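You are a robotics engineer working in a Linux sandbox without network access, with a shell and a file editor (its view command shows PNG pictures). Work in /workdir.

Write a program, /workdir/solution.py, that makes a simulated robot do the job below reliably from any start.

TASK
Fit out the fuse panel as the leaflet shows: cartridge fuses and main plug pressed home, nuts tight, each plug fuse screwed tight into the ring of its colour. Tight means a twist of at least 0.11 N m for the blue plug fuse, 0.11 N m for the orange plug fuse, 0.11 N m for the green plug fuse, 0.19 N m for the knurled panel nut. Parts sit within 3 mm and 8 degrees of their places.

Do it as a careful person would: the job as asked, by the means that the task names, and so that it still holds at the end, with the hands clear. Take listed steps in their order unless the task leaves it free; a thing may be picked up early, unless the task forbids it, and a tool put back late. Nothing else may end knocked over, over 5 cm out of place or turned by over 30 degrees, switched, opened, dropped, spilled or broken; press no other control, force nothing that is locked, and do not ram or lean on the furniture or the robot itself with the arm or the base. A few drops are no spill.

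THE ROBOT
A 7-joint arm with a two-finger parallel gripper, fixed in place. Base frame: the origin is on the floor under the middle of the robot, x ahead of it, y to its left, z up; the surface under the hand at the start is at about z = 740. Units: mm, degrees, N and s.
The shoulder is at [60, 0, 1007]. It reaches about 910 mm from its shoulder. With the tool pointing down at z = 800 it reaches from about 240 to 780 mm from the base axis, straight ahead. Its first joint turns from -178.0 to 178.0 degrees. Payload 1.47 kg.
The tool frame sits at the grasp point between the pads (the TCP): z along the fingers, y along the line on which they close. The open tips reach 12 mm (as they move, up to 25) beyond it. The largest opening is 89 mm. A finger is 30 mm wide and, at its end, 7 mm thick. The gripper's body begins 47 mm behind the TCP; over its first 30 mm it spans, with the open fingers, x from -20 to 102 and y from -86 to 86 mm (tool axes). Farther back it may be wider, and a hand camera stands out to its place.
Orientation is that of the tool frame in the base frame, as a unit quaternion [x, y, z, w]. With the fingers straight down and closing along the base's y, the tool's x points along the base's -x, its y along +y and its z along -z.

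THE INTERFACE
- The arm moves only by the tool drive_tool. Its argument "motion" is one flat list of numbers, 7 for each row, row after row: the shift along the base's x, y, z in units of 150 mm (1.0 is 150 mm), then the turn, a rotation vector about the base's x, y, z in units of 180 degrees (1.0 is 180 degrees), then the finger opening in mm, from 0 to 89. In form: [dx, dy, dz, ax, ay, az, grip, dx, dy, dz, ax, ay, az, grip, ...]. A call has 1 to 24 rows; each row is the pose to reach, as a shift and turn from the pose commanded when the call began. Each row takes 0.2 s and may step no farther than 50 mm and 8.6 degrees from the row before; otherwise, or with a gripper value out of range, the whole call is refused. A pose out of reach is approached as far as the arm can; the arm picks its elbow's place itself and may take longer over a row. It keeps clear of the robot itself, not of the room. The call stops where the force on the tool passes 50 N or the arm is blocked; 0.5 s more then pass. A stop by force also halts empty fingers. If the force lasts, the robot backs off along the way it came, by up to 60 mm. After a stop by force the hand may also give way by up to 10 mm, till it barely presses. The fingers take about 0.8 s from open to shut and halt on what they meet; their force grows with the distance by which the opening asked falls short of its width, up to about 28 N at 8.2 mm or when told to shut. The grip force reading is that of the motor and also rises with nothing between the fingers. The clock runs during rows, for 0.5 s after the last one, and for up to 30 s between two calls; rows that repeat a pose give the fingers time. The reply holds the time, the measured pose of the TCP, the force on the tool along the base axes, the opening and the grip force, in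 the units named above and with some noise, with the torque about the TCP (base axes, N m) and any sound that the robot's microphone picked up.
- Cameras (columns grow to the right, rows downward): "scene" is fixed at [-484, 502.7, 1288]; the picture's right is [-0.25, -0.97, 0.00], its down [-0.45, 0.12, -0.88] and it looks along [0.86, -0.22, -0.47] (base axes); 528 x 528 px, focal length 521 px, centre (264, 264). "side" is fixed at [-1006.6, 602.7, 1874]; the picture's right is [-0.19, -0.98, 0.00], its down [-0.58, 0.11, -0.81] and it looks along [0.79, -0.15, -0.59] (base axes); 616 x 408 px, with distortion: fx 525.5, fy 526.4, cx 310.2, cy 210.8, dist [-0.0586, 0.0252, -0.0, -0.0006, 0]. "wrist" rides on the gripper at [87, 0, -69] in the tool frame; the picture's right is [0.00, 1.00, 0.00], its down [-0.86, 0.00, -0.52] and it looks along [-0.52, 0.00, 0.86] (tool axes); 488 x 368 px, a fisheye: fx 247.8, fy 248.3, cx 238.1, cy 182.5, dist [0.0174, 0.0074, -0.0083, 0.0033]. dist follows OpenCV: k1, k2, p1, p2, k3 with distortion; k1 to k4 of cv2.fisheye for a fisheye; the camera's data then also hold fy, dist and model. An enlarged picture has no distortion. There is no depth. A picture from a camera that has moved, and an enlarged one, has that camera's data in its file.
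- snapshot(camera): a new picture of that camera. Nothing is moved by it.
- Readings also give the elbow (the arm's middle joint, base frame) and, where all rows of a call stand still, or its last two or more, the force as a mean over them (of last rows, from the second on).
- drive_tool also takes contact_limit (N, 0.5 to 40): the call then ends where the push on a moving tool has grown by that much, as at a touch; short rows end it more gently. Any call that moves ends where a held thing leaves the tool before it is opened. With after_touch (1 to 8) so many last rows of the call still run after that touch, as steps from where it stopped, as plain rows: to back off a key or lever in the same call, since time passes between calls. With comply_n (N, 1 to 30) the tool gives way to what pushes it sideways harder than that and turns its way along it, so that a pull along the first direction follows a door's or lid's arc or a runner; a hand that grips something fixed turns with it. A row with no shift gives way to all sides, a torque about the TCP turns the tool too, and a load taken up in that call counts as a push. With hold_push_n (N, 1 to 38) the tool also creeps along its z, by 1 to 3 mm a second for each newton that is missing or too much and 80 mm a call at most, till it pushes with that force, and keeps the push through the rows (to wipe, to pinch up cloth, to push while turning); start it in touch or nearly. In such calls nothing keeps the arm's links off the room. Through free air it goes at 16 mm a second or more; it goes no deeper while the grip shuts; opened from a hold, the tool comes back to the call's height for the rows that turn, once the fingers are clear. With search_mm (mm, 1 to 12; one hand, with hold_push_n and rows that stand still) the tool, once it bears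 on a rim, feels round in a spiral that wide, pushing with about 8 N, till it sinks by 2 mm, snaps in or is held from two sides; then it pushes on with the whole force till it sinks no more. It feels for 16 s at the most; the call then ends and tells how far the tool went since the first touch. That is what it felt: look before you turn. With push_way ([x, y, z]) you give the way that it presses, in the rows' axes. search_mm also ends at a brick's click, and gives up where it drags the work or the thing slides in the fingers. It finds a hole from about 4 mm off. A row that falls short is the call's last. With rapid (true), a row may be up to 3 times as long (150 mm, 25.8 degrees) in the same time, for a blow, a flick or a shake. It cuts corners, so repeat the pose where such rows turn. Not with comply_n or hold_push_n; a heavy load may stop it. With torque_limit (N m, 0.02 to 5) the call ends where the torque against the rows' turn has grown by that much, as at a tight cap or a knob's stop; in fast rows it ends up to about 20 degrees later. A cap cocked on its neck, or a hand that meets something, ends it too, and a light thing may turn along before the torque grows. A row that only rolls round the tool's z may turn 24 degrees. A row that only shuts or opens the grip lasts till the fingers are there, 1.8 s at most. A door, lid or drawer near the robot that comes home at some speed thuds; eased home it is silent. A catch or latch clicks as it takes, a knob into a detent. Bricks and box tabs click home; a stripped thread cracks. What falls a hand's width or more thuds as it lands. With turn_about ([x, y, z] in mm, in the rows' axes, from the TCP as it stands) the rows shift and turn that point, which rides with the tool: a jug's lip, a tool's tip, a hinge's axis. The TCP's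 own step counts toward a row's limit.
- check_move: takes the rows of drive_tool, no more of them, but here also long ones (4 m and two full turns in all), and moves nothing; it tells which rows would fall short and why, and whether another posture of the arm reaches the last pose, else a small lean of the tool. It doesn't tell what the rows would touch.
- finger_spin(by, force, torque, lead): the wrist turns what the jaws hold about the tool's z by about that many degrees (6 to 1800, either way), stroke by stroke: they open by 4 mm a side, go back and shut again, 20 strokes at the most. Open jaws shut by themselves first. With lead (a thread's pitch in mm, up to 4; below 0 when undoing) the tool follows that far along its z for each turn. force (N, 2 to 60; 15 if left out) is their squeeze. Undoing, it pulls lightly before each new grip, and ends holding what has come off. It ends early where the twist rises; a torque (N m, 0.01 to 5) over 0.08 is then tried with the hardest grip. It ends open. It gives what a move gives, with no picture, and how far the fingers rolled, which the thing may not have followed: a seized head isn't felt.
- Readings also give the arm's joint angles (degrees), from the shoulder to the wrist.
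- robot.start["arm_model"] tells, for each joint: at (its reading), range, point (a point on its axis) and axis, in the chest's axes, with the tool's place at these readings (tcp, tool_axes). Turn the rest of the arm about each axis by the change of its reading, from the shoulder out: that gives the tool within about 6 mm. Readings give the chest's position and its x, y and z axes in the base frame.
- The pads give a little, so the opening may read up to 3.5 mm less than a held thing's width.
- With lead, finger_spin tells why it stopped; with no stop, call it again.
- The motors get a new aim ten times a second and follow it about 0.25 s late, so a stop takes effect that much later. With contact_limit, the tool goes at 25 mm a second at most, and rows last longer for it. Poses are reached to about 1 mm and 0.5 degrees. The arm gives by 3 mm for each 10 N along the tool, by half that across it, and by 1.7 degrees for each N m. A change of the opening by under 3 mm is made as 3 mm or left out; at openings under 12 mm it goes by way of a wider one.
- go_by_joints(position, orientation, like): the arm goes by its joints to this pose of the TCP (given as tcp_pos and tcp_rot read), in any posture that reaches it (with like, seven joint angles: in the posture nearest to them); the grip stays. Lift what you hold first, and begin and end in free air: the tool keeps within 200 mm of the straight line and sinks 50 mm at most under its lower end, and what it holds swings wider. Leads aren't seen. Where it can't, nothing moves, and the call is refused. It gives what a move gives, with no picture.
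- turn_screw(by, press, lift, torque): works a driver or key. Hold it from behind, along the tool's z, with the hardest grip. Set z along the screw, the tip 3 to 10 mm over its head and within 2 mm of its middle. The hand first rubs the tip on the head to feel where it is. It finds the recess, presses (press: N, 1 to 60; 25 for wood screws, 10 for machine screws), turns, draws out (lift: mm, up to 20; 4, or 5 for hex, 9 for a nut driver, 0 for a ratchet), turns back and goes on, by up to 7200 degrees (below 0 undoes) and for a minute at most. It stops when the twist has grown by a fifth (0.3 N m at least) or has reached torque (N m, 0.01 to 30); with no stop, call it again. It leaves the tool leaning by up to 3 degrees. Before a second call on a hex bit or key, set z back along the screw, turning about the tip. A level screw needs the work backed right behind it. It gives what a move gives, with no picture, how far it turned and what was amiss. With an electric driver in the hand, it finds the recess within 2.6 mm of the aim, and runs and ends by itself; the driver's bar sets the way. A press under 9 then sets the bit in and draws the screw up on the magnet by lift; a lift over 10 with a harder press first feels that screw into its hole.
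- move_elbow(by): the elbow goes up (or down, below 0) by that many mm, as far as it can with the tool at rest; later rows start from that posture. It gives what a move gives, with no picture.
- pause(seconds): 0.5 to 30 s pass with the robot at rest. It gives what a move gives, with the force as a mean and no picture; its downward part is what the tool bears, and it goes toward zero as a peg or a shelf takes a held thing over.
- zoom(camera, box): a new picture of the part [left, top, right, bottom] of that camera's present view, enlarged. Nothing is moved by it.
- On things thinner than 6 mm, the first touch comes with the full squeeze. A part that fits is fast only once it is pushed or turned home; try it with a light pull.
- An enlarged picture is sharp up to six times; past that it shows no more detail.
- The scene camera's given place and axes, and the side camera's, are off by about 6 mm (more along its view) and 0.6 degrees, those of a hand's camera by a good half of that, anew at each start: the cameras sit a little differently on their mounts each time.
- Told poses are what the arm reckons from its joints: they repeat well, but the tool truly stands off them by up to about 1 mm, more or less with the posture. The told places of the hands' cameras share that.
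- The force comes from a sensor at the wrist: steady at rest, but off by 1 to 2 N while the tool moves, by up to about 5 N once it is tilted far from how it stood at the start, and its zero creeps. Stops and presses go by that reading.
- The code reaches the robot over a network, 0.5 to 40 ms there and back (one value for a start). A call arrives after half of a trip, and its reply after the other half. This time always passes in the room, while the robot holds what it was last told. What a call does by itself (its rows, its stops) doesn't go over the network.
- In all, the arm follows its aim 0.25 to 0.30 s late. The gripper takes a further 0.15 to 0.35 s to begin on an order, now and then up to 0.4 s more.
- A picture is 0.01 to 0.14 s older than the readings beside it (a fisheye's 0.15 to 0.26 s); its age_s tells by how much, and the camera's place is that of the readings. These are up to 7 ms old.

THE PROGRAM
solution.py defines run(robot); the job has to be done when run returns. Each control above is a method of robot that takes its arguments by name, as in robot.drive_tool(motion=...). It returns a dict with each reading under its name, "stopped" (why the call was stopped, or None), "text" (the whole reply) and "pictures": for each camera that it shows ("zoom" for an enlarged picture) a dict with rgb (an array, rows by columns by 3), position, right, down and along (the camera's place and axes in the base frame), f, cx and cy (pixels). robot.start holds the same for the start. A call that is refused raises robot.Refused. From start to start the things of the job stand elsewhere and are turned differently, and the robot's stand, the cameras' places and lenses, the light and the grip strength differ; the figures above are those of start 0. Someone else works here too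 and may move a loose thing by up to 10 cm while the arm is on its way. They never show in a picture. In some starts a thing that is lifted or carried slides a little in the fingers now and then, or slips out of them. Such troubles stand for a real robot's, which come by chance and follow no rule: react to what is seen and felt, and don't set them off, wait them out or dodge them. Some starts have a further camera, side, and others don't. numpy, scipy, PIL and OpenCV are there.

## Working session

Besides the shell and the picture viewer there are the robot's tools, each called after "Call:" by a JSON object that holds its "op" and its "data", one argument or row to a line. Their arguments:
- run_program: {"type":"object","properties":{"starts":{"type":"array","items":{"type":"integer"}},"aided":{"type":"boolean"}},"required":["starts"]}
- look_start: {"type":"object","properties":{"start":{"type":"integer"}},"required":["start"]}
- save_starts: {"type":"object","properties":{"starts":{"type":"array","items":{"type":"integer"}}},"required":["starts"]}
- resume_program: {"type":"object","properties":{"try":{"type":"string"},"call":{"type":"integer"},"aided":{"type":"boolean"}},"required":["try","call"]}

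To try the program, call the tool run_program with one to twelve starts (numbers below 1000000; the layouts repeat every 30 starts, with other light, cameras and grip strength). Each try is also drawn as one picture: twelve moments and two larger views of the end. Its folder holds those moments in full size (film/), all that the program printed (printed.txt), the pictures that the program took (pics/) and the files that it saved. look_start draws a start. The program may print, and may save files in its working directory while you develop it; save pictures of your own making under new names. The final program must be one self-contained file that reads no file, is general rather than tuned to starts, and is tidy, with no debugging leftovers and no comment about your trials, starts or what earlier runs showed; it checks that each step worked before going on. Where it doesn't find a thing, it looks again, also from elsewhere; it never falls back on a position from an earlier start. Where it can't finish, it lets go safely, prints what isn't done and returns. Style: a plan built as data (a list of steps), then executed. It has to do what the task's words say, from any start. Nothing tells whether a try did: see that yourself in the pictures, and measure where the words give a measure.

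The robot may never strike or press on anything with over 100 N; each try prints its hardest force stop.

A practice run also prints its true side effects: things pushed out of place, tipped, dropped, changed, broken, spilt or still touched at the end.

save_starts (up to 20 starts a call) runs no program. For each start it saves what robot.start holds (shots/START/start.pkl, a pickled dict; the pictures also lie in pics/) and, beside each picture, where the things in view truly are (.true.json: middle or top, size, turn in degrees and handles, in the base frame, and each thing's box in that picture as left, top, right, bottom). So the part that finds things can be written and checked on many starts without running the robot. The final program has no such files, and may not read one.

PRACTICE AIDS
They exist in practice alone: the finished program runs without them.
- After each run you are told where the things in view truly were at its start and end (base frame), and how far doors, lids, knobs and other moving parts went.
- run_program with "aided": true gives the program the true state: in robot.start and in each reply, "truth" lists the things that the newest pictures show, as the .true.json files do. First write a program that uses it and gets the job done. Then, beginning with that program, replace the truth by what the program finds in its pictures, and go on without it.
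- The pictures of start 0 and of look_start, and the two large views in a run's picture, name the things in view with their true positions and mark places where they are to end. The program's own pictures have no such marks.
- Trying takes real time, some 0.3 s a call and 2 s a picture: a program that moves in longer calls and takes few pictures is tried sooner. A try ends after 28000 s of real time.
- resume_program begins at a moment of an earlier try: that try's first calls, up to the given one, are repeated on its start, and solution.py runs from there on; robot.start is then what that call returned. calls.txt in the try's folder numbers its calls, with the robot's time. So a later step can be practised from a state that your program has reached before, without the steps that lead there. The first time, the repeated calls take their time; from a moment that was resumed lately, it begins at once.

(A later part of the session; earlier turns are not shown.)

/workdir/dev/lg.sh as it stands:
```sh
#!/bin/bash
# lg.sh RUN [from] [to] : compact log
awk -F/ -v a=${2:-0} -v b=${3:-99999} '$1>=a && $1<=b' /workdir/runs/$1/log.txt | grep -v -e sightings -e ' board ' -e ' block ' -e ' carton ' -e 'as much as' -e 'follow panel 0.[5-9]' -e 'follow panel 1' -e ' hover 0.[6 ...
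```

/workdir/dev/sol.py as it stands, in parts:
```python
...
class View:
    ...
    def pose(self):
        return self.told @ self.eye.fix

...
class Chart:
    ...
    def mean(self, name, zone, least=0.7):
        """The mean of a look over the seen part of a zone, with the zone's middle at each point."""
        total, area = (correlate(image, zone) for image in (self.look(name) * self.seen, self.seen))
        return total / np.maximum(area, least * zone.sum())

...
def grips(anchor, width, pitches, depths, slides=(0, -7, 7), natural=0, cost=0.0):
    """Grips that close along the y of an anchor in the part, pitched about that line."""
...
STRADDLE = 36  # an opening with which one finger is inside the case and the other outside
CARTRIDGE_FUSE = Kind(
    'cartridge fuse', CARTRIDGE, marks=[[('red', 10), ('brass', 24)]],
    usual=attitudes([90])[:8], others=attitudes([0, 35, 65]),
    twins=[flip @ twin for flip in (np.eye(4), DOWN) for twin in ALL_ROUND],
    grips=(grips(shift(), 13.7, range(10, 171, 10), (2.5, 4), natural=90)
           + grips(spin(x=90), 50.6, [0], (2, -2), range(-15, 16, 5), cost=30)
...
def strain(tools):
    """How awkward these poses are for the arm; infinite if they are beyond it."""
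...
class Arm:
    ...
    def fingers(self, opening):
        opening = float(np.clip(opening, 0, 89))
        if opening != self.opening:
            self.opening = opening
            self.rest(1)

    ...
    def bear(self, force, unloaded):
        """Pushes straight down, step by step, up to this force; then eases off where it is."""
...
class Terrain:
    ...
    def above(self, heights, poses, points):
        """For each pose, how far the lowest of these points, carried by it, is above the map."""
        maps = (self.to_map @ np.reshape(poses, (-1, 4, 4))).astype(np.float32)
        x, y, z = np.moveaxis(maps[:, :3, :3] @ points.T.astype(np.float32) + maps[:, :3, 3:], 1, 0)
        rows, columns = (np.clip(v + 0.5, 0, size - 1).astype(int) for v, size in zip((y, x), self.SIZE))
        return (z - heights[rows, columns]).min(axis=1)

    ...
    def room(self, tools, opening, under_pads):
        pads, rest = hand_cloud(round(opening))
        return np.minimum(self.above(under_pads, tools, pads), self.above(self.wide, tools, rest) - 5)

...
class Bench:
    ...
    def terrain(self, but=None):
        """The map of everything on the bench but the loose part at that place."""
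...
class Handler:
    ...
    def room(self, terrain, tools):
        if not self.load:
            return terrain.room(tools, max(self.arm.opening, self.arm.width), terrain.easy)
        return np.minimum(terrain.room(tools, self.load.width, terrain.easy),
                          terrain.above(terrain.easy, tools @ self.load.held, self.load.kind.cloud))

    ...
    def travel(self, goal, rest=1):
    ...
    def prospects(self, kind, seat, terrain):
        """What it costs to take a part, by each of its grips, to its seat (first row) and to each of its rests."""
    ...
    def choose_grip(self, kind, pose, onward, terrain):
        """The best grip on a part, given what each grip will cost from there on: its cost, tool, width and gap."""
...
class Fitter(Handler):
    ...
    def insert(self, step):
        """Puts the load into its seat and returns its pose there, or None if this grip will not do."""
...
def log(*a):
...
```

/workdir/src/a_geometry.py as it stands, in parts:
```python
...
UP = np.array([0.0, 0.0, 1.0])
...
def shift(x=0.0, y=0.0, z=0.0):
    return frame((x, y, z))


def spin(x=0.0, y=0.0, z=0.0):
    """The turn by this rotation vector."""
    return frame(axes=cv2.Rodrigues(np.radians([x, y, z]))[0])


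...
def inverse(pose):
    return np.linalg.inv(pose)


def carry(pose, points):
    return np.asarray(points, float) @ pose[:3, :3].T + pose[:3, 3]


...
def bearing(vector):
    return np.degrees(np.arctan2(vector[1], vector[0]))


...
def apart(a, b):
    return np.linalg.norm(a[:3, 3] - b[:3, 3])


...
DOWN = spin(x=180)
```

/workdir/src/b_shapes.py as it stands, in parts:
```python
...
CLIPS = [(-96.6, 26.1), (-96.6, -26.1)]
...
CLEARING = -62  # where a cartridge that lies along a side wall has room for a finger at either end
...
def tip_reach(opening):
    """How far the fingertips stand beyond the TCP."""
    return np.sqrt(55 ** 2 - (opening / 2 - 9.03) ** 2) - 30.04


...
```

```bash
cd /workdir; cat src/e_motion.py; cat dev/n1.py; cat dev/pm.py
```

```text
# ---------------------------------------------------------------- the arm

SHOULDER = np.array([60.0, 0.0, 1007.0])
LONGEST_STRETCH, MOST_ROLL, MOST_LEAN = 648.0, 170.0, 52.0
GIVE = np.array([0.22, 0.22, 0.55])  # mm for each newton


def outward(points):
    return unit((points - SHOULDER) * (1, 1, 0))


def posture(tools):
    """How far the wrist is from the shoulder, the last joint's angle, and the tool's lean: in all and sideways."""
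    at, x, z = tools[..., :3, 3], tools[..., :3, 0], tools[..., :3, 2]
    ahead = outward(at)
    across = unit(ahead - z * np.sum(ahead * z, axis=-1, keepdims=True))
    stretch = np.linalg.norm(at - 247 * z - 76 * across - SHOULDER, axis=-1)
    roll = np.degrees(np.arctan2(np.sum(np.cross(across, x) * z, axis=-1), np.sum(across * x, axis=-1)))
    return stretch, roll, angle(z, -UP), np.abs(angle(z, np.cross(UP, ahead)) - 90)


def strain(tools):
    """How awkward these poses are for the arm; infinite if they are beyond it."""
    stretch, roll, lean, sideways = posture(tools)
    cost = (0.2 * lean + sideways * (0.15 + ramp(stretch, 560, 640)) + 15 * ramp(np.abs(roll), 140, MOST_ROLL)
            + 30 * ramp(stretch, 590, LONGEST_STRETCH) ** 2 + 30 * ramp(stretch, 330, 220))
    able = (stretch < LONGEST_STRETCH) & (stretch > 210) & (lean < MOST_LEAN) & (np.abs(roll) + sideways < MOST_ROLL)
    return np.where(able, cost, np.inf)


def within_reach(tool):
    """The pose, drawn in toward the robot if the arm would be fully stretched."""
    while posture(tool)[0] > LONGEST_STRETCH - 4 and np.hypot(*(tool[:3, 3] - SHOULDER)[:2]) > 300:
        tool = shift(*-outward(tool[:3, 3])) @ tool
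    return tool


def plumb(tool):
    """The same pose with the fingers straight down."""
    return turned(tool, swing(tool[:3, 2], -UP))


def stance(tool):
    """A pose as its place, its lean (a rotation vector) and its roll from the way the arm points."""
    lean = swing(-UP, tool[:3, 2])
    yaw = bearing(lean[:3, :3].T @ tool[:3, 0])
    return np.r_[tool[:3, 3], turn_between(np.eye(4), lean)[:2], wrap(bearing(outward(tool[:3, 3])) - yaw)]


def from_stance(values):
    at, lean, roll = values[:3], values[3:5], values[5]
    return shift(*at) @ spin(*lean) @ spin(z=bearing(outward(at)) - roll) @ DOWN


def glide(stances, stride=36.0):
    """Rows through these stances, with a short halt at each."""
    rows = []
    for start, end in zip(stances, stances[1:]):
        way = end - start
        swept = abs(wrap(bearing(outward(end[:3])) - bearing(outward(start[:3]))) - way[5])
        count = int(np.ceil(max(np.linalg.norm(way[:3]) / stride, np.hypot(swept, np.hypot(*way[3:5])) / 7.2)))
        if count:
            rows += [from_stance(start + way * min(1, row / count)) for row in range(1, count + 2)]
    return rows or [from_stance(stances[-1])]


def line(start, end, stride):
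    """Rows straight from one pose to another."""
    way, turn = end[:3, 3] - start[:3, 3], turn_between(start, end)
    count = max(1, int(np.ceil(max(np.linalg.norm(way) / stride, np.linalg.norm(turn) / 7))))
    return [shift(*way * row / count) @ turned(start, spin(*turn * row / count)) for row in range(1, count + 1)]


class Arm:
    """Drives the tool, and keeps the pose last asked for (aim) beside the one last read (pose)."""

    def __init__(self, robot):
        self.robot, self.opening, self.snaps = robot, min(89.0, robot.start['width']), 0
        self.note(robot.start)
        self.aim = self.pose

    def note(self, reply):
        self.reply = reply
        self.pose = frame(reply['tcp_pos'], Rotation.from_quat(reply['tcp_rot']).as_matrix())
        self.force, self.twist = np.array(reply['contact_force']), reply['moment'][2]
        self.width, self.joints = reply['width'], reply['joint angles']
        self.snaps += 'snap' in reply['text'].partition('heard:')[2].partition('\n')[0]

    @property
    def holding(self):
        return self.opening == 0 and self.width > 4

    def spans(self, width):
        return self.holding and -3.5 < self.width - width < 2.5

    @property
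    def stance(self):
        """The stance of the aim, with the roll on the side where the last joint is."""
        values = stance(self.aim)
        values[5] = self.joints[6] + wrap(values[5] - self.joints[6])
        return values

    def call(self, control, **arguments):
        try:
            return getattr(self.robot, control)(**arguments)
        except self.robot.Refused as refusal:
            raise Trouble(f'{control} was refused: {refusal}') from refusal

    def drive(self, poses, **limits):
        """Runs through the poses, in as many calls as it takes. False if it was stopped on the way."""
        poses = list(poses)
        while poses:
            rows, swept, last = [], 0.0, self.aim
            while poses and len(rows) < 24 and swept < 155:
                swept += np.linalg.norm(turn_between(last, poses[0]))
                last = poses.pop(0)
                rows.append([*(last[:3, 3] - self.aim[:3, 3]) / 150, *turn_between(self.aim, last) / 180, self.opening])
            self.note(self.call('drive_tool', motion=[float(value) for row in rows for value in row], **limits))
            trace(self, rows, last, limits)  #DEV
            if self.reply['stopped'] or 'out of reach' in self.reply['text']:
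                self.aim = self.pose
                return False
            self.aim = last
        return True

    def rest(self, rows=2):
        self.drive([self.aim] * rows)

    def fingers(self, opening):
        opening = float(np.clip(opening, 0, 89))
        if opening != self.opening:
            self.opening = opening
            self.rest(1)

    def reach(self, goal, stride=30.0, **limits):
        """Goes straight to a pose, making up for the little by which the arm now stands off its aim."""
        lag = np.clip(self.aim[:3, 3] - self.pose[:3, 3], -2, 2)
        aim = shift(*lag) @ turned(goal, spin(*np.clip(turn_between(self.pose, self.aim), -1, 1) * 0.5))
        return self.drive(line(self.aim, aim, stride), **limits)

    def bear(self, force, unloaded):
        """Pushes straight down, step by step, up to this force; then eases off where it is."""
        for _ in range(16):
            missing = (0, 0, force + 1) - (self.force - unloaded)
            if missing[2] < 1.5:
                break
            step = np.clip(-missing * GIVE, (-2, -2, -4.5), (2, 2, 0))
            if not self.drive(line(self.aim, shift(*step) @ self.aim, 3)):
                break
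        reached = self.pose
        self.drive(line(self.aim, reached, 8))
        return reached

    def mean_twist(self, readings=6):
        twists = []
        for _ in range(readings):
            self.rest(1)
            twists.append(self.twist)
        return np.mean(twists)

    @property
    def askew(self):
        """How far the first joint points past the wrist."""
        return abs(wrap(self.joints[0] - bearing(outward(carry(self.pose, (0, 0, -247))))))

    def raise_elbow(self):
        if self.askew > 25:
            self.note(self.call('move_elbow', by=300))
            self.aim = self.pose if self.reply['stopped'] else self.aim
            trace(self, [], self.aim, 'elbow')  #DEV

    def unwind(self):
        """Takes the plain posture, with the elbow over the line from shoulder to hand. For free air only."""
        like = [bearing(outward(self.aim[:3, 3])), 0, 0, 110, 0, 80, stance(self.aim)[5]]
        log('unwind', self.joints)  #DEV
        with suppress(Trouble):
            self.note(self.call('go_by_joints', position=self.aim[:3, 3].tolist(), like=[float(v) for v in like],
                                orientation=Rotation.from_matrix(self.aim[:3, :3]).as_quat().tolist()))
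            self.aim = self.pose
            trace(self, [], self.aim, 'unwind')  #DEV


class Camera:
    """The camera on the hand."""

    def __init__(self, arm):
        self.arm = arm
        picture = arm.reply['pictures']['wrist']
        self.eye, self.calibrated = Eye(picture), False
        self.first = self.view(picture)
        self.mount = inverse(arm.pose) @ self.first.told

    def view(self, picture):
        hand = [carry(self.arm.pose, solid) for solid in finger_solids(self.arm.width) + [PALM]]
        return View(picture, self.eye, hand)

    def snapshot(self):
        return self.view(self.arm.call('snapshot', camera='wrist')['pictures']['wrist'])

    def close_up(self, point, radius):
        """A picture of what lies within this radius of the point."""
        local = carry(inverse(self.arm.pose @ self.mount), point)
        half = max(30.0, self.first.focal[0] * radius / np.linalg.norm(local))
        if half > 170:
            return self.snapshot()
        size = np.array(self.first.size[::-1])
        middle = np.clip(self.first.project(carry(self.first.told, local), told=True), half, size - half)
        box = [int(round(edge)) for edge in (*middle - half, *middle + half)]
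        return self.view(self.arm.call('zoom', camera='wrist', box=box)['pictures']['zoom'])

    def aimed_at(self, point, tool, distance):
        """The tool's pose, turned as given, in which the camera looks at the point from this far."""
        camera = tool[:3, :3] @ self.mount[:3]
        return frame(point - distance * camera[:, 2] - camera[:, 3], tool[:3, :3])


class Terrain:
    """A map of how high things stand, to tell how much room the hand has."""

    STEP, CORNER, SIZE = 1.5, np.array([-720.0, -480.0]), (660, 860)

    def __init__(self, ground, solids, loose=()):
        self.to_map = np.diag([1 / self.STEP, 1 / self.STEP, 1, 1]) @ shift(*-self.CORNER) @ inverse(ground)
        self.bare = firm = self.heights(solids)
        crowded = np.maximum(firm, self.heights(loose))
        self.tight, self.wide, self.close, self.easy = (
            cv2.dilate(heights, cv2.getStructuringElement(cv2.MORPH_ELLIPSE, (size, size)))
            for heights, size in ((firm, 3), (firm, 15), (crowded, 3), (crowded, 9)))

    def heights(self, solids):
        heights = np.zeros(self.SIZE, np.float32)
        for solid in sorted((carry(self.to_map, solid) for solid in solids), key=lambda solid: solid[:, 2].max()):
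            outline = cv2.convexHull(np.round(solid[:, :2] * 16).astype(np.int32))
            cv2.fillConvexPoly(heights, outline, float(solid[:, 2].max()), shift=4)
        return heights

    def above(self, heights, poses, points):
        """For each pose, how far the lowest of these points, carried by it, is above the map."""
        maps = (self.to_map @ np.reshape(poses, (-1, 4, 4))).astype(np.float32)
        x, y, z = np.moveaxis(maps[:, :3, :3] @ points.T.astype(np.float32) + maps[:, :3, 3:], 1, 0)
        rows, columns = (np.clip(v + 0.5, 0, size - 1).astype(int) for v, size in zip((y, x), self.SIZE))
        return (z - heights[rows, columns]).min(axis=1)

    def rest_point(self, point, kind):
        """About where the middle of a loose part is, if it lies at this place."""
        floor = point[2] - self.above(self.tight, shift(*point), np.zeros((1, 3)))[0]
        return np.r_[point[:2], min(floor, BENCH + COVER_TOP) + kind.stature / 2]

    def room(self, tools, opening, under_pads):
        pads, rest = hand_cloud(round(opening))
        return np.minimum(self.above(under_pads, tools, pads), self.above(self.wide, tools, rest) - 5)

    def crowding(self, tools, width, gap):
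        """The cost of holding something this wide at these poses, and of coming and going with the gap open."""
        if not len(tools):
            return np.zeros(0)
        firm = self.tight if gap > 5 else self.bare
        room = np.min([self.room(tools, width, firm),
                       *[self.room(tools @ shift(z=-back), width + gap, firm) for back in (0, 12, 30, 55)]], 0)
        hand = np.vstack(hand_cloud(round(width + gap)))
        brushes = [self.above(heights, tools, hand) < 0.8 for heights in (self.easy, self.close)]
        return np.where(room > 0.8, 12 * ramp(room, 3.5, 0.8) + np.dot((15, 45), brushes), np.inf)


BARE_FLOOR = Terrain(np.eye(4), [])
import sys,pickle,time; sys.path.insert(0,'/workdir/dev')
import numpy as np, cv2
from sol import *
import sol
from builtins import print
class A: stance=np.zeros(6)
def setup(k,panel=shift(499,385,740)@spin(z=-45)):
    h=Fitter.__new__(Fitter); h.arm=A(); h.bad_grips=[]; h.load=None
    h.bench=B=Bench(panel); B.tall=[carry(panel@shift(0,136),s) for s in LEAFLET_SOLIDS]
    if k: B.fitted['1']=(CARTRIDGE_FUSE,PLAN[0].seat)
    T=B.terrain(); on=h.prospects(CARTRIDGE_FUSE,panel@PLAN[k].seat,T).min(0)
    return h,T,on
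def plot(rows,f='/workdir/pics/t.png'):
    s=7; im=np.full((150*s,170*s,3),255,np.uint8); px=lambda p:(int((p[0]+165)*s),int((75-p[1])*s))
    for so in PANEL_SOLIDS:
        cv2.polylines(im,[cv2.convexHull(np.array([px(p) for p in so]))],True,(150,150,150),1)
    for Q,c in rows:
        a,b=carry(Q,((0,0,-25),(0,0,25))); cv2.line(im,px(a),px(b),c,2 if c[2]>200 else 1,cv2.LINE_AA)
        if abs(a[2]-b[2])>8: cv2.circle(im,px(a if a[2]>b[2] else b),int(2+abs(a[2]-b[2])/8),c,-1)
    cv2.imwrite(f,im)
def channel(Q):
    e=carry(Q,((0,0,-25),(0,0,25))); return 40<abs(e[:,1].mean())<60 and np.ptp(e[:,0])>=40
if __name__=='__main__':
    R=pickle.load(open('rests.pkl','rb')); S=[setup(0),setup(1)]; K=CARTRIDGE_FUSE; res=[]
    for k,Q in R:
        h,T,on=S[k]; c,tool,w,g=h.choose_grip(K,K.tidy(h.bench.panel@Q),on,T); res.append(c)
    res=np.array(res); ch=np.array([channel(Q) for _,Q in R])
    print('grip',np.isfinite(res).mean(),'channel',(~np.isfinite(res)&ch).mean(),'none',(~np.isfinite(res)&~ch).mean())
    pickle.dump(res,open('/tmp/res.pkl','wb'))
    plot([(Q,(0,160,0) if np.isfinite(c) else (200,120,0) if channel(Q) else (0,0,255)) for (k,Q),c in zip(R,res)])
"""My own rough model of the open case (from measured dimensions), to see how a dropped cartridge may come to rest."""
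import mujoco, numpy as np
from scipy.spatial.transform import Rotation as Rot
def box(xs,ys,zs):
    c=[(a+b)/2000 for a,b in (xs,ys,zs)]; h=[abs(a-b)/2000 for a,b in (xs,ys,zs)]
    return '<geom type="box" pos="%f %f %f" size="%f %f %f"/>'%(*c,*h)
def cyl(at,r,zs): return '<geom type="cylinder" pos="%f %f %f" size="%f %f"/>'%(at[0]/1e3,at[1]/1e3,sum(zs)/2e3,r/1e3,(zs[1]-zs[0])/2e3)
def model(first=False,hand=False):
    g=[box((-152,152),(-66,66),(-5,7)),box((-130,-63),(-41,41),(0,10)),box((11,114),(-58,58),(0,15)),cyl((-45,0),22,(0,36))]
    for s in (-1,1):
        g+=[box((-152,152),(63*s,66*s),(0,34)),box((149.3*s,152*s),(-66,66),(0,34)),cyl((137*s,0),6,(0,34)),cyl((137*s,0),3.2,(0,45.5))]
        for y in (26.1,-26.1):
            X=lambda a,b:(-96.6+s*a,-96.6+s*b)
            g+=[box(X(14,29),(y-10.1,y+10.1),(0,15.5)),box(X(26,29),(y-10.1,y+10.1),(0,25.5))]
            g+=[box(X(17,26),(y+t*6.3,y+t*10.1),(0,25.5)) for t in (-1,1)]
    for at in [(35,32),(90,32),(35,-32),(90,-32)]: g.append(cyl(at,18.7,(0,36)))
    if first: g.append('<geom type="cylinder" fromto="-.1219 .0261 .023 -.0713 .0261 .023" size=".0068"/>')
    H=''
    if hand:
        fing=lambda s:f'''<body name="f{s}" gravcomp="1"><joint name="j{s}" type="slide" axis="0 {s} 0" range="0 .045" damping="40" armature=".3"/>
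          <geom class="pad" type="box" pos="0 {s*.0035} -.019" size=".015 .0035 .019"/><geom class="pad" friction=".4" priority="2" type="box" pos="0 {s*.0085} -.023" size=".015 .005 .015"/></body>'''
        H=f'''<body name="hand" pos="0 0 0" gravcomp="1"><joint name="hx" type="slide" axis="1 0 0"/><joint name="hy" type="slide" axis="0 1 0"/><joint name="hz" type="slide" axis="0 0 1"/>
        <inertial pos="0 0 0" mass="2" diaginertia=".01 .01 .01"/>{fing(1)}{fing(-1)}</body>'''
    xml=f'''<mujoco><option timestep=".001" cone="elliptic" impratio="5" integrator="implicitfast"><flag multiccd="enable"/></option>
    <default><geom friction=".5 .005 .0001" solref=".004 1" condim="6"/><default class="pad"><geom friction="1 .003 .0001" priority="1" condim="4" mass=".02"/></default></default>
    <worldbody><geom type="plane" size="2 2 .1"/>{''.join(g)}
    <body name="c"><freejoint/><geom type="cylinder" size=".0068 .0253" mass=".02"/></body>{H}</worldbody>
    {'<equality><joint joint1="j1" joint2="j-1" solref=".003 1"/></equality><contact><exclude body1="f1" body2="f-1"/></contact><actuator><position joint="hx" kp="5000" kv="200"/><position joint="hy" kp="5000" kv="200"/><position joint="hz" kp="3000" kv="160"/><position joint="j1" kp="6800" forcerange="-28 28"/><position joint="j-1" kp="6800" forcerange="-28 28"/></actuator>' if hand else ''}</mujoco>'''
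    return mujoco.MjModel.from_xml_string(xml)
def getpose(d):
    P=np.eye(4); P[:3,3]=d.qpos[:3]*1e3; P[:3,:3]=Rot.from_quat(np.roll(d.qpos[3:7],-1)).as_matrix(); return P
def setpose(d,P):
    d.qpos[:3]=P[:3,3]/1e3; d.qpos[3:7]=np.roll(Rot.from_matrix(P[:3,:3]).as_quat(),1)
def tip(o): return np.sqrt(55**2-(o/2-9.03)**2)-30.04
class Sim:
    """The hand keeps one orientation; places are those of the TCP in the panel frame."""
    def __init__(s,k): s.m=model(bool(k),True); s.d=mujoco.MjData(s.m)
    def put(s,Q):
        mujoco.mj_resetData(s.m,s.d); setpose(s.d,Q); s.hand(np.diag([1.,-1,-1,1])+np.array([[0,0,0,0],[0,0,0,0],[0,0,0,300],[0,0,0,0]]),30)
    def hand(s,T,opening):
        s.R=T[:3,:3]; s.m.body('hand').quat[:]=np.roll(Rot.from_matrix(s.R).as_quat(),1); s.aim=T[:3,3].copy(); s.o=opening
        s.d.qpos[10:12]=opening/2e3; s.set(); s.d.qpos[7:10]=s.d.ctrl[:3]; s.d.qvel[6:]=0; mujoco.mj_forward(s.m,s.d)
    @property
    def width(s): return s.d.qpos[10:12].sum()*1e3
    @property
    def at(s): return s.R@(s.d.qpos[7:10]*1e3-(0,0,tip(s.width)))
    @property
    def force(s): return -s.R@s.d.actuator_force[:3]
    @property
    def part(s): return getpose(s.d)
    def set(s): s.d.ctrl[:3]=(s.R.T@s.aim+(0,0,tip(s.width)))/1e3; s.d.ctrl[3:]=s.o/2e3
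    def wait(s,t):
        for _ in range(int(t*50)): s.set(); mujoco.mj_step(s.m,s.d,20)
    def go(s,p,speed=20,limit=None):
        a=s.aim.copy(); n=max(1,int(np.linalg.norm(p-a)/speed*50)); f0=s.force
        for i in range(1,n+1):
            s.aim=a+(p-a)*i/n; s.wait(.02)
            if limit and np.linalg.norm(s.force-f0)>limit+1: s.aim=s.at; s.wait(.1); return False
        s.wait(.1); return True
    def fingers(s,o):
        a=s.o; n=max(1,int(abs(o-a)/100*50))
        for i in range(1,n+1): s.o=a+(o-a)*i/n; s.wait(.02)
        s.wait(.2)
    def grab(s,T,width,gap,slack=2.5):
        B=T.copy(); B[:3,3]-=35*T[:3,2]; s.hand(B,width+gap)
        s.go(T[:3,3],25,4)
        if np.linalg.norm(s.at-T[:3,3])>slack: s.go(s.at-35*T[:3,2],50); return 'met'
        s.fingers(0); w=s.width
        if not -3.5<w-width<2.5: s.fingers(w+7); s.go(s.at-35*T[:3,2],50); return 'width'
        z=s.part[2,3]; p=s.part
        if not s.go(s.at+(0,0,36),25,9): s.fingers(w+7); s.go(s.at-35*T[:3,2],50); return 'stuck'
        s.wait(.3)
        if abs(s.width-width)>3.5 or s.part[2,3]<z+20: s.wait(.7); return 'lost'
        return 'ok'
if __name__=='__main__':
    import pickle,time
    rng=np.random.default_rng(0); out=[]; M=[model(False),model(True)]; t0=time.time()
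    while len(out)<400:
        k=int(rng.integers(2)); m=M[k]; d=mujoco.MjData(m)
        a=np.array([-250,(-57,-104)[k]]); b=np.array([-96.6,(26.1,-26.1)[k]])
        u=min(1,rng.uniform(.5,1.2)); p=a+(b-a)*u+rng.normal(0,2,2); v=(b-a)/np.linalg.norm(b-a)*rng.uniform(0,.16)*(u<1)
        yaw=rng.normal(0,4) if rng.random()<.6 else rng.uniform(0,180)*min(1,(1-u)*4+.1)*rng.choice([-1,1])
        P=np.eye(4); P[:3,3]=*p,rng.uniform(50,62); P[:3,:3]=Rot.from_euler('yz',[90+rng.normal(0,6),yaw],degrees=True).as_matrix()
        setpose(d,P); d.qvel[:2]=v+rng.normal(0,.03,2); d.qvel[3:6]=rng.normal(0,3,3)
        mujoco.mj_step(m,d,2500)
        Q=getpose(d)
        if abs(Q[0,3])<156 and abs(Q[1,3])<70: out.append((k,Q))
    pickle.dump(out,open('rests.pkl','wb')); print(time.time()-t0)
```

```bash
cd /workdir; grep -n "CLEARING\|CLIP_BLOCKS\|PANEL_SOLIDS\|^CLIPS" src/*.py; cat src/f_bench.py | sed -n 1,80p; cat dev/ed.py; cat dev/build.py; cat dev/mk.sh
```

```text
src/b_shapes.py:43:CLIPS = [(-96.6, 26.1), (-96.6, -26.1)]
src/b_shapes.py:45:CLEARING = -62  # where a cartridge that lies along a side wall has room for a finger at either end
src/b_shapes.py:48:CLIP_BLOCKS = [[carry(shift(x, y) @ spin(z=turn), slab((inner, 29), (-10.1, 10.1), heights))
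src/b_shapes.py:54:    *[('copper', np.vstack(blocks)) for blocks in CLIP_BLOCKS],
src/b_shapes.py:67:PANEL_SOLIDS = [
src/b_shapes.py:72:    *[block for blocks in CLIP_BLOCKS for block in blocks],
src/f_bench.py:142:        solids = self.tall + [carry(self.panel, solid) for solid in PANEL_SOLIDS]
src/g_handling.py:326:        way = CLEARING - ends[:, 0].mean()


# ---------------------------------------------------------------- what is known of the bench

LEVEL = (4, 4, 0.01, 0.01, 0.01, 4)  # the spread of something that lies flat


@dataclass(eq=False)
class Sighting:
    kind: Kind
    point: np.ndarray
    contrast: float


def find_cover_roughly(views):
    """Where the cover lies, from pictures taken anywhere, and how sure that is."""
    charts = [Chart([view], shift(380, 150, BENCH + 3), (520, 650), 5) for view in views]
    return best_match(charts, standing_on('wood', COVER_PLATE, 18), range(0, 360, 7))


class Bench:
    """The panel, the things around it and where loose parts were seen."""

    def __init__(self, panel):
        self.panel = panel
        self.cover = None  # its pose, while it lies neither in the hand nor on its seat
        self.fitted = {}  # by step: (kind, pose in the panel's frame)
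        self.things = {}  # by name: (shape, pose)
        self.tall, self.screens, self.sightings, self.barren = [], [], [], []
        self.lost = []  # where a part has left the hand during the present step
        self.spots = []  # (pose, how much of the bench's own wood shows round it)

    def chart(self, views, height, step=4):
        return Chart(views, self.panel @ shift(-50, -40, height), (540, 270), step)

    def panel_shape(self):
        lids = [pose for kind, pose in self.fitted.values() if kind is PANEL_COVER]
        shape = PANEL
        if lids:
            shape = PANEL_CASE[:1] + moved(COVER_PLATE, lids[0]) + PANEL_TOPS + moved(COVER_HANDLE, lids[0], True)
        return shape + [piece for kind, pose in self.fitted.values()
                        if kind is not PANEL_COVER and (pose[2, 3] > RIM or not lids)
                        for piece in moved(kind.shape, pose, plain=True)]

    def search_panel(self, views, headings):
        shape = standing_on('wood', [piece for piece in self.panel_shape() if piece[0] != 'dark'], 18)
        score, pose = best_match([self.chart(views, 30)], shape, headings)
        log('search panel', score, pose[:3, 3])  #DEV
        if score < 0.2:
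            raise Trouble('the panel is not to be seen')
        self.panel = pose @ shift(z=-30)

    def follow_panel(self, views, shape=None):
        """The panel's pose as these views show it, or None. Keeps its place on the bench up to date."""
        shape = shape or self.panel_shape()
        pose, fit = refine(shape, self.panel, views, (3, 3, 1.5, 0.25, 0.25, 1),
                           (5, 3.5, 2, 1.2, 0.8, 0.6), axes=self.panel)
        log('follow panel', fit, six(inverse(self.panel) @ pose))  #DEV
        draw('panel', views, shape, pose)  #DEV
        if fit < 0.4:
            return None
        self.panel = shift(*pose[:2, 3], self.panel[2, 3]) @ spin(z=bearing(pose[:3, 0]))
        return pose

    def map_room(self, views):
        """Finds the wall and the leaflet, the two tall things near the work."""
        chart = Chart(views, self.panel @ shift(340, -50), (160, 180), 2)
        rise = cv2.Sobel(cv2.GaussianBlur(chart.look('pale'), (0, 0), 1.5), -1, 1, 0)
        rise *= cv2.erode(chart.seen, np.ones((9, 9)))
        foot = carry(inverse(self.panel), chart.points[np.arange(len(rise)), rise.argmax(axis=1)])
        slope, distance = siegelslopes(foot[:, 0], foot[:, 1])
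        wall = self.panel @ shift(distance) @ spin(z=-np.degrees(np.arctan(slope)))
        _, leaflet = best_match([Chart(views, self.panel @ shift(0, 140), (400, 130), 3)],
                                LEAFLET_FOOT, np.arange(-24, 25, 2))
        leaflet, _ = refine(LEAFLET, leaflet, views, (10, 10, 0.01, 0.01, 0.01, 2), (12, 8, 4, 2))
        unseen = carry(self.panel, slab((-900, 600), (250, 700), (300,)))
        self.tall = [unseen, carry(wall, slab((0, 400), (-700, 700), (900,))),
                     *[carry(leaflet, solid) for solid in LEAFLET_SOLIDS]]
        self.screens = [carry(leaflet, LEAFLET_BODY)]
        log('wall', distance, slope, 'leaflet', six(inverse(self.panel) @ leaflet))  #DEV
def sub(p,*pairs):
    import glob
    p=glob.glob(f'/workdir/src/{p}_*.py')[0] if len(p)==1 else p
    s=open(p).read()
    for a,b in zip(pairs[::2],pairs[1::2]):
        if '...' in a and a not in s:
            h,t=a.split('...',1); i=s.index(h); j=s.index(t,i+len(h))+len(t); s=s[:i]+b+s[j:]
        else:
            assert s.count(a)==1,(p,s.count(a),a); s=s.replace(a,b)
    open(p,'w').write(s)
import sys,glob,re
final='--final' in sys.argv
out=''
for f in sorted(glob.glob('/workdir/src/*.py')):
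    if final and f.endswith('_dev.py'): continue
    for l in open(f):
        if '#DEV' in l and final: continue
        out+=l
open('/workdir/solution.py','w').write(out); open('/workdir/dev/sol.py','w').write(out)
#!/bin/bash
python3 mock.py -v "$@" 2>&1 | grep -E "^grip|not done|robot|cannot|no grip|Error|^rest" | cut -c1-72 | awk '{printf "%s|", ($1=="grip"? int($3)","int($5)",g"$9",p"int($11) : $0"\n")}'
```

```bash
cd /workdir; cat src/z_dev.py; bash dev/lg.sh 028_start78 0 10000 170 | tail -60
```

```text
# ---------------------------------------------------------------- development only
import builtins, pickle, time, os, json
np.set_printoptions(precision=2, suppress=True, linewidth=200)
_dev = dict(log=None, trace=None, arm=None, n=0, t0=time.time(), truth={}, on=False)


def log(*a):
    s = ' '.join(f'{v:.2f}' if isinstance(v, (float, np.floating)) else str(v) for v in a)
    if not _dev['on']:
        if _dev.get('say'): builtins.print(s)
        return
    t = _dev['arm'].reply['t']
    for f in (_dev['log'], _dev['trace']): builtins.print(f'{t:.0f}/{time.time() - _dev["t0"]:.0f}', s, file=f, flush=True)


def print(*a):
    builtins.print(*a)
    if _dev['on']: log('>>', *a)


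def six(pose):
    return np.r_[pose[:3, 3], turn_between(np.eye(4), pose)]


def trace(arm, rows, last, limits):
    if not _dev['on']: return
    r = arm.reply; known = ('t', 'tcp_pos', 'tcp_rot', 'contact_force', 'moment', 'width', 'grasp_force', 'joint angles', 'elbow', 'chest position', 'chest axes', "joints allow a turn about the tool's z of")
    extra = [l for l in r['text'].split('\n') if l.split(':')[0] not in known and not l.startswith('truth')]
    builtins.print('   ', r['t'], len(rows), limits or '', 'p', arm.pose[:3, 3], 'lag', last[:3, 3] - arm.pose[:3, 3], 'F', r['contact_force'], 'Mz', r['moment'][2], 'w', r['width'], 'q', np.round(r['joint angles']).astype(int), extra, file=_dev['trace'], flush=True)
    odd = [l for l in extra if not l.startswith(('mean force', 'stops so far')) and 'as much as was asked' not in l and limits != 'elbow']
    if odd: log('      !', odd)


def draw(tag, views, shape, pose, stacked=False):
    if not _dev['on']: return
    ims = []
    for view in views[:5]:
        z = 2 if view.fisheye else 1
        im = np.ascontiguousarray(cv2.resize(view.picture['rgb'][:, :, ::-1], None, fx=z, fy=z, interpolation=cv2.INTER_CUBIC))
        m = edge_marks(view, ordered(shape, pose, view, stacked), pose, 0.7)
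        for u, w in zip((view.project(carry(pose, m[:, :3])) + .5) * z - .5, m[:, 7]): cv2.circle(im, (int(u[0] * 16), int(u[1] * 16)), 14, (0, 255, 0) if w > .2 else (255, 0, 255), -1, cv2.LINE_AA, 4)
        ims.append(im)
    h = max(i.shape[0] for i in ims); _dev['n'] += 1
    cv2.imwrite(f'd{_dev["n"]:03d}_{_dev["arm"].reply["t"]:.0f}_{tag.split()[-1]}.jpg', np.hstack([np.pad(i, ((0, h - i.shape[0]), (0, 0), (0, 0))) for i in ims]), [1, 85])


def keep(tag, views, bench, *more):
    if not _dev['on']: return
    _dev['n'] += 1
    pickle.dump(dict(views=[(v.picture, v.cover) for v in views], fix=views[0].eye.fix, wood=views[0].eye.wood, panel=bench.panel, fitted={k: (v[0].name, v[1]) for k, v in bench.fitted.items()}, more=more), open(f'k{_dev["n"]:03d}_{tag}.pkl', 'wb'))


def keep_measure(kind, shape, guesses, views, limit, spread, axes):
    if not _dev['on']: return
    vs = [({**v.picture, 'rgb': cv2.imencode('.png', v.picture['rgb'])[1]}, v.cover) for v in views]
    pickle.dump(dict(kind=kind.name, shape=shape, guesses=guesses, views=vs, limit=limit, spread=spread, axes=axes, fix=views[0].eye.fix, wood=views[0].eye.wood, truth=_dev['truth']), open(f'm{_dev["n"] + 1:03d}.pkl', 'wb'))


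def report(handler, kind, pose):
    s = f'at {carry(inverse(handler.bench.panel), pose[:3, 3]).round(1)} tilt {angle(pose[:3, 2], UP):.1f}'
    name = {'nut': 'knurled panel nut', 'cover': 'panel cover'}.get(kind.name, kind.name)
    c = carry(pose, (0, 0, 11.3)) if kind is PANEL_COVER else pose[:3, 3]
    T = [t for t in _dev['truth'] if t['name'] == name]
    if T:
        t = min(T, key=lambda t: np.linalg.norm(c - t['centre'])); s += f' err {(c - t["centre"]).round(1)} t{t.get("tilt")}'
    return s


def prepare(fitter, steps):
    _dev.update(on=True, log=open('log.txt', 'w'), trace=open('trace.txt', 'w'), arm=fitter.arm, t0=time.time())
    call = fitter.arm.call

    def spy(control, **kw):
        r = call(control, **kw)
        if 'truth' in r and r.get('pictures'): _dev['truth'] = r['truth']
        if control in ('zoom', 'snapshot'):
            p = list(r['pictures'].values())[0]; a = fitter.arm
            builtins.print('    pic', control, 'cam-reading', np.array(p['position']) - (a.pose @ fitter.camera.mount)[:3, 3], file=_dev['trace'], flush=True)
        return r
    fitter.arm.call = spy
    drops = json.load(open('/workdir/dev/drops.json')).get(','.join(f'{v:.0f}' for v in fitter.arm.robot.start['tcp_pos']), []) if os.path.exists('/workdir/dev/drops.json') else []
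    plan = json.load(open('/workdir/dev/drops.json')).get('*', {})
    rng = np.random.default_rng(int(fitter.arm.robot.start['pictures']['wrist']['rgb'].sum()) + plan.get('seed', 0))
    drops += [[title, rng.uniform(a, b)] for title, a, b in plan.get('drops', [])]
    if 'pick' in plan: drops += plan['pick'][int(os.getcwd().split('start')[-1].split('/')[0]) % len(plan['pick'])] if 'start' in os.getcwd() else plan['pick'][int(rng.integers(len(plan['pick'])))]
    if 'only' in plan: steps = [s for s in steps if s.title in plan['only']]
    if 'attempts' in plan: fitter.ATTEMPTS = plan['attempts']
    log('drops', drops, os.getcwd())
    insert, travel, now = fitter.insert, fitter.travel, {}

    def spy_insert(step):
        now['title'] = step.title
        return insert(step)

    def spy_travel(goal, rest=1):
        title, arm = now.pop('title', None), fitter.arm
        hit = [d for d in drops if d[0] == title]
        if not hit: return travel(goal, rest)
        if len(hit[0]) > 2:
            drops.remove(hit[0]); x, y, z, yaw = hit[0][1:]; load = fitter.load
            at = fitter.bench.panel @ shift(x, y, z) @ spin(z=yaw) @ inverse(shift(*PLAN[[s.title for s in PLAN].index(title)].seat[:3, 3])) @ PLAN[[s.title for s in PLAN].index(title)].seat
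            tool = load.kind.nearest(goal @ load.held, at) @ inverse(load.held)
            travel(shift(z=20) @ tool); arm.reach(tool, 3, contact_limit=3); arm.rest()
            log('TEST DROP', report(fitter, load.kind, arm.pose @ load.held))
            arm.fingers(arm.width + 6); arm.reach(shift(z=25) @ arm.pose); arm.fingers(0)
            raise Trouble('test drop')
        drops.remove(hit[0]); arm.raise_elbow(); rows = fitter.route(goal)
        run = np.r_[0, np.cumsum([apart(a, b) for a, b in zip(rows, rows[1:])])]
        left = [np.hypot(*(r - goal)[:2, 3]) for r in rows]; hit[0][1] = min(hit[0][1], left[0] - 1)
        n = next(i for i, d in enumerate(left) if d <= hit[0][1])
        share = (left[n - 1] - hit[0][1]) / max(left[n - 1] - left[n], 1e-6) if n else 1
        part = line(rows[n - 1], rows[n], 2) if n else [rows[0]]
        arm.drive(rows[:n] + [part[min(len(part) - 1, int(share * len(part)))]] * 2)
        log('TEST DROP', report(fitter, fitter.load.kind, arm.pose @ fitter.load.held))
        arm.fingers(arm.width + 12); arm.fingers(0)
        raise Trouble('test drop')
    fitter.insert, fitter.travel = spy_insert, spy_travel
    return steps
884 stroke 120.45 left 0.29 z 807.00 off [-0.46 -0.09] [-1. 0.6 -0.1] twist -0.16 32.00 27.60 STOP
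   tw 0.17 0.19 0.20
912 inspect 0.75 at [90.3 -32.1 34.6] tilt 0.1
912 sits 0.43 -0.12 0.24
912 ===== main plug 0
916 examine main plug 0.00 at [-347.1 -169. 15.2] tilt 121.3
922 combed 0.00 at [-118.5 -63.1 75.4] tilt 76.6
922 combed 0.00 at [-135.6 10.4 62.2] tilt 71.3
922 combed 0.00 at [-130.7 73.9 79.6] tilt 58.3
922 combed 0.10 at [-78.7 -6.1 64.] tilt 126.6
922 combed 0.25 at [-68.1 -2.6 66.7] tilt 174.6
922 combed 0.00 at [-62.3 52.5 83.] tilt 76.7
939 combed 0.00 at [-27.8 -10.7 60.3] tilt 120.7
939 combed 0.57 at [-49.3 -0.8 48.2] tilt 132.7
939 combed 0.00 at [-23.8 11.9 53.9] tilt 121.4
939 combed 0.00 at [20.1 -79.7 65.2] tilt 123.8
939 combed 0.18 at [-2.9 0.7 47.7] tilt 71.0
939 combed 0.14 at [48.8 45.1 82.] tilt 67.6
955 examine main plug 0.48 at [-50.6 -0.5 45.9] tilt 114.5
961 examine main plug 0.33 at [-46.7 1.5 34.7] tilt 169.2
970 combed 0.00 at [51.9 -30.7 61.2] tilt 75.7
970 combed 0.00 at [57.7 -10.8 72.6] tilt 70.3
970 combed 0.00 at [91.6 39.4 63.3] tilt 126.7
970 combed 0.00 at [166.4 -47.2 69.5] tilt 124.3
970 combed 0.00 at [166.4 -11.5 75.5] tilt 80.9
970 combed 0.00 at [110.2 44.2 59.2] tilt 79.5
970 >> main plug: the main plug is not where it was seen
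970 ===== main plug 1
1012 inspect 0.00 at [-46. 3. 39.6] tilt 8.7
1016 examine main plug 0.84 at [-357.3 -200.1 18.8] tilt 124.8
1022 examine main plug 0.85 at [-357.1 -200.2 18.5] tilt 124.6
1022 grip cost 374.93 onward 302.50 width 42.60 gap 16 pitch 120.00 posture [543.4 -123.35 4.64 4.03]
1037 rest 125 48.61
1042 in hand main plug 0.22 0.89 [-0.05 0.13 1.62 -0.18 2.05 0.12] held [-1.08 0.14 22.18] at [-129.4 -169.3 43.8] tilt 127.2
1042 in hand main plug 0.22 0.89 [0.09 0.13 1.47 -0.21 2.06 0.13] held [-0.93 0.14 22.03] at [-129.5 -169.3 44.] tilt 127.2
1042 rest 125 37.92
1047 set down at [-129.9 -169.5 16.9] tilt 125.2
1054 examine main plug 0.82 at [-131. -169.1 19.4] tilt 126.8
1060 examine main plug 0.87 at [-130.4 -169.4 18.4] tilt 124.6
1060 grip cost 243.50 onward 171.00 width 42.60 gap 16 pitch 80.00 posture [364.9 -55.29 44.65 30.55]
1075 rest 38 24.28
1080 ! ["out of reach, approached as far as the arm can: row 15 (row 15: the arm would meet the robot's body; short by 1.0 mm and 8.0 degrees)"]
1080 >> main plug: the arm did not get there (out of reach)
1080 ===== main plug 2
1083 rest 38 20.75
1086 in hand main plug 0.88 0.88 [-0.41 0.25 -0.22 0.12 0.57 0.54] held [-2.46 0.23 18.84] at [-109.3 -150.6 46.5] tilt 38.5
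1086 rest 38 20.38
1091 set down at [-109.8 -150.2 18.6] tilt 37.8
1120 unwind [88.6, 11.3, -40.8, 105.7, 8.5, 66.0, -29.6]
1127 inspect 0.00 at [-44.8 2.6 39.5] tilt 2.3
1130 examine main plug 0.94 at [-108.6 -148.9 19.7] tilt 37.4
1137 examine main plug 0.86 at [-109.1 -149.6 18.3] tilt 37.5
1137 grip cost 66.73 onward 13.05 width 42.60 gap 16 pitch 10.00 posture [569.79 -133.89 27.48 18.76]
1162 in hand main plug 0.42 0.42 [0.01 -0.84 0.07 -0.38 1.89 -0.42] held [-0.11 -0.83 18.36] at [-45.2 0.4 82.3] tilt 1.8
1162 in hand main plug 0.43 0.42 [-1.46 -1.12 -0.56 0.31 -25.92 0.24] held [-1.71 -1.12 17.64] at [-46.7 0.6 83.3] tilt 26.0
1167 felt [0. 0.] height 9.77 side [0.33 -0.22] [0.43 -0.12] [-0.7 1.3 -0.6]
1187 ! ['heard: snap']
1191 pressed 22 height -0.59 snaps 1
1200 inspect 0.56 at [-45.1 0.5 45.2] tilt 1.5
1200 sits 0.53 0.30 1.47
```

```bash
cd /workdir; cp -r src /tmp/src_before_push; cat > /tmp/e1.py <<'EOF'
import sys; sys.path.insert(0,'/workdir/dev'); from ed import sub
sub('d',
"""              grips(shift(z=along), 13.7, range(30, 91, 10), (3,), (0, 11), natural=90, cost=10 + abs(along) / 2)]),
""",
"""              grips(shift(z=along), 13.7, range(30, 91, 10), (3,), (0, 11), natural=90, cost=10 + abs(along) / 2)]
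           + [grip for along in range(-21, 22, 3) for depth, cost in ((3, 30), (2, 110)) for grip in
              grips(shift(z=along), 13.7, range(30, 91, 10), (depth,), (15,), natural=90, cost=cost + abs(along) / 2)]),
""",
"def pushes():...if slope else 400)\n",
'''@cache
def pushes(sideways):
    """Ways to move a cartridge along x with a fingertip: the tool's poses, its openings and their costs.

    Lengthwise, the tip hooks over the rear end, the steeper and farther the surer, or at a pinch rubs on the top.
    Sideways, it lies flat on the middle and rolls the cartridge.
    """
    hooks = [(0, reach) for reach in ((10, 18, 25) if sideways else (-3, -15, -27))]
    hooks += [] if sideways else itertools.product((16, 25, 35, 45), (3, 5, 8, 12))
    made = []
    for (slope, reach), roll, yaw, side in itertools.product(hooks, (-10, 0, 10), (0, 180), (-1, 0, 1)):
        opening = STRADDLE * abs(side)
        touch = spin(x=roll) @ shift(z=7) @ spin(y=-slope) @ shift(15 - reach, side * (opening / 2 + 3.5))
        cost = abs(roll) + (2000 / slope + 150 / reach if slope else 100.0 if sideways else 300.0)
        made.append((touch @ spin(z=yaw) @ DOWN @ shift(z=-tip_reach(opening)), opening, cost))
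    return tuple(map(np.array, zip(*made)))
''')
sub('g',
"self.surveys, self.bad_grips = 0, []","self.surveys, self.bad_grips, self.past_pushes = 0, [], []",
"    def draw_out(self, pose, terrain):...self.bench.lost.append(carry(step, pose[:3, 3]))\n",
'''    def push_options(self, pose, start, sideways, onward, terrain):
        """Pushes of a cartridge along the x of `start`, each a little longer than the last: (cost, push)."""
        tools, openings, cost = pushes(sideways)
        lowest = min(0, terrain.above(terrain.bare, pose, CARTRIDGE_CORE)[0]) - 1
        grip_costs = [600]
        for way in range(0, 17 if sideways else 101, 4):
            step = start[:3, 0] * way * (2 if sideways else 1)
            passing, place = shift(*step) @ start @ tools, shift(*start[:3, 0] * way) @ pose
            awkward = strain(passing) + strain(passing @ shift(z=-self.STANDOFF))
            for opening in (0, STRADDLE):
                tight, caught = (terrain.room(passing, opening, heights) < 0.8 for heights in (terrain.tight, terrain.bare))
                cost = cost + (openings == opening) * np.where(caught | np.isinf(awkward), 1e6, 8 * tight)
            blocked = terrain.above(terrain.bare, place, CARTRIDGE_CORE)[0] < lowest
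            if cost.min() > 1e6 or (blocked and way > 8):
                return
            if way >= 8:
                grip_costs.append(800 if blocked else min(600, self.choose_grip(CARTRIDGE_FUSE, place, onward, terrain)[0]))
                best = np.argmin(cost + awkward / 2)
                yield (np.mean(grip_costs[-2:]) + cost[best] / 2,
                       Push(start, start @ tools[best], openings[best], step, place[:3, 3]))

    def choose_push(self, pose, onward, terrain):
        """The push that best takes a cartridge in the case toward a place where it can be gripped, or None."""
        panel, options = self.bench.panel, []
        ends = carry(inverse(panel) @ pose, ((0, 0, -25), (0, 0, 25)))
        along_wall = 40 < abs(ends[:, 1].mean()) < 60 and np.ptp(ends[:, 0]) > 40
        goal = carry(panel, (CLEARING, ends[:, 1].mean(), 0) if along_wall else (CLIPS[0][0], 0, 0))
        axis = pose[:3, 2] if not along_wall else panel[:3, 0] * np.sign(panel[:3, 0] @ pose[:3, 2])
        for turn, along in ((0, -25), (180, 25), (90, 0), (270, 0)):
            start = shift(*carry(pose, (0, 0, along))) @ spin(z=bearing(axis) + turn)
            repeats = sum(apart(start, past) < 8 and past[:3, 0] @ start[:3, 0] > 0.7 for past in self.past_pushes)
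            options += [(cost + 150 * repeats + 6 * np.hypot(*(push.end - goal)[:2]), push)
                        for cost, push in self.push_options(pose, start, along == 0, onward, terrain)]
        return min(options, key=lambda option: option[0])[1] if options else None

    def draw_out(self, push):
        arm, tool = self.arm, push.tool
        log('draw out', push.opening, self.bench.panel[:3, :3].T @ push.step, self.bench.panel[:3, :3].T @ tool[:3, 2], self.bench.panel[:3, :3].T @ tool[:3, 0], carry(inverse(tool), push.start[:3, 3]))  #DEV
        self.past_pushes.append(push.start)
        arm.fingers(push.opening)
        self.travel(tool @ shift(z=-self.STANDOFF), rest=0)
        arm.reach(tool @ shift(z=-8), 6, contact_limit=4)
        unloaded = arm.force
        arm.reach(tool @ shift(z=3), 1.5, contact_limit=3)
        log('  touched', carry(inverse(tool), arm.pose[:3, 3]))  #DEV
        if apart(arm.pose, tool) < 3.5:
            arm.reach(shift(*push.step - 2 * UP) @ arm.bear(1, unloaded), 3, contact_limit=9)
            log('  drawn', carry(inverse(shift(*push.step) @ tool), arm.pose[:3, 3]), arm.force - unloaded)  #DEV
        arm.reach(arm.pose @ shift(z=-25), 10)
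        self.bench.lost.append(push.end)
''',
"""            if kind is CARTRIDGE_FUSE:
                self.draw_out(pose, terrain)
""",
"""            push = self.choose_push(pose, prospects.min(axis=0), terrain) if kind is CARTRIDGE_FUSE else None
            if push:
                self.draw_out(push)
""",
'''def measure(kind, shape''',
'''@dataclass(eq=False)
class Push:
    """A fingertip's move on a cartridge that cannot be gripped where it lies."""
    start: np.ndarray
    tool: np.ndarray
    opening: float
    step: np.ndarray
    end: np.ndarray  # where it should leave the cartridge


def measure(kind, shape''')
EOF
python3 /tmp/e1.py; sed -n 1,40p src/a_geometry.py; sed -n 1,161p src/b_shapes.py | grep -n "CARTRIDGE" 
```

```text
"""Fit out the fuse panel: cartridge fuses, cover, nuts, plug fuses, main plug.

Lengths are in mm and angles in degrees. A pose is a 4 x 4 matrix in the base frame.
"""
import itertools
from contextlib import suppress
from dataclasses import dataclass, replace
from functools import cache, cached_property
from typing import Optional, Union

import cv2
import numpy as np
from scipy.ndimage import map_coordinates
from scipy.spatial.transform import Rotation
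from scipy.stats import siegelslopes

BENCH = 740.0
UP = np.array([0.0, 0.0, 1.0])


class Trouble(Exception):
    """An attempt did not work out."""


# ---------------------------------------------------------------- geometry

def frame(at=(0, 0, 0), axes=None):
    pose = np.eye(4)
    pose[:3, 3] = at
    if axes is not None:
        pose[:3, :3] = axes
    return pose


def shift(x=0.0, y=0.0, z=0.0):
    return frame((x, y, z))


def spin(x=0.0, y=0.0, z=0.0):
    """The turn by this rotation vector."""
86:CARTRIDGE = [
119:              *[piece for y in (18.5, -29) for piece in moved(CARTRIDGE, shift(0, y, 21) @ spin(y=90))]]
```

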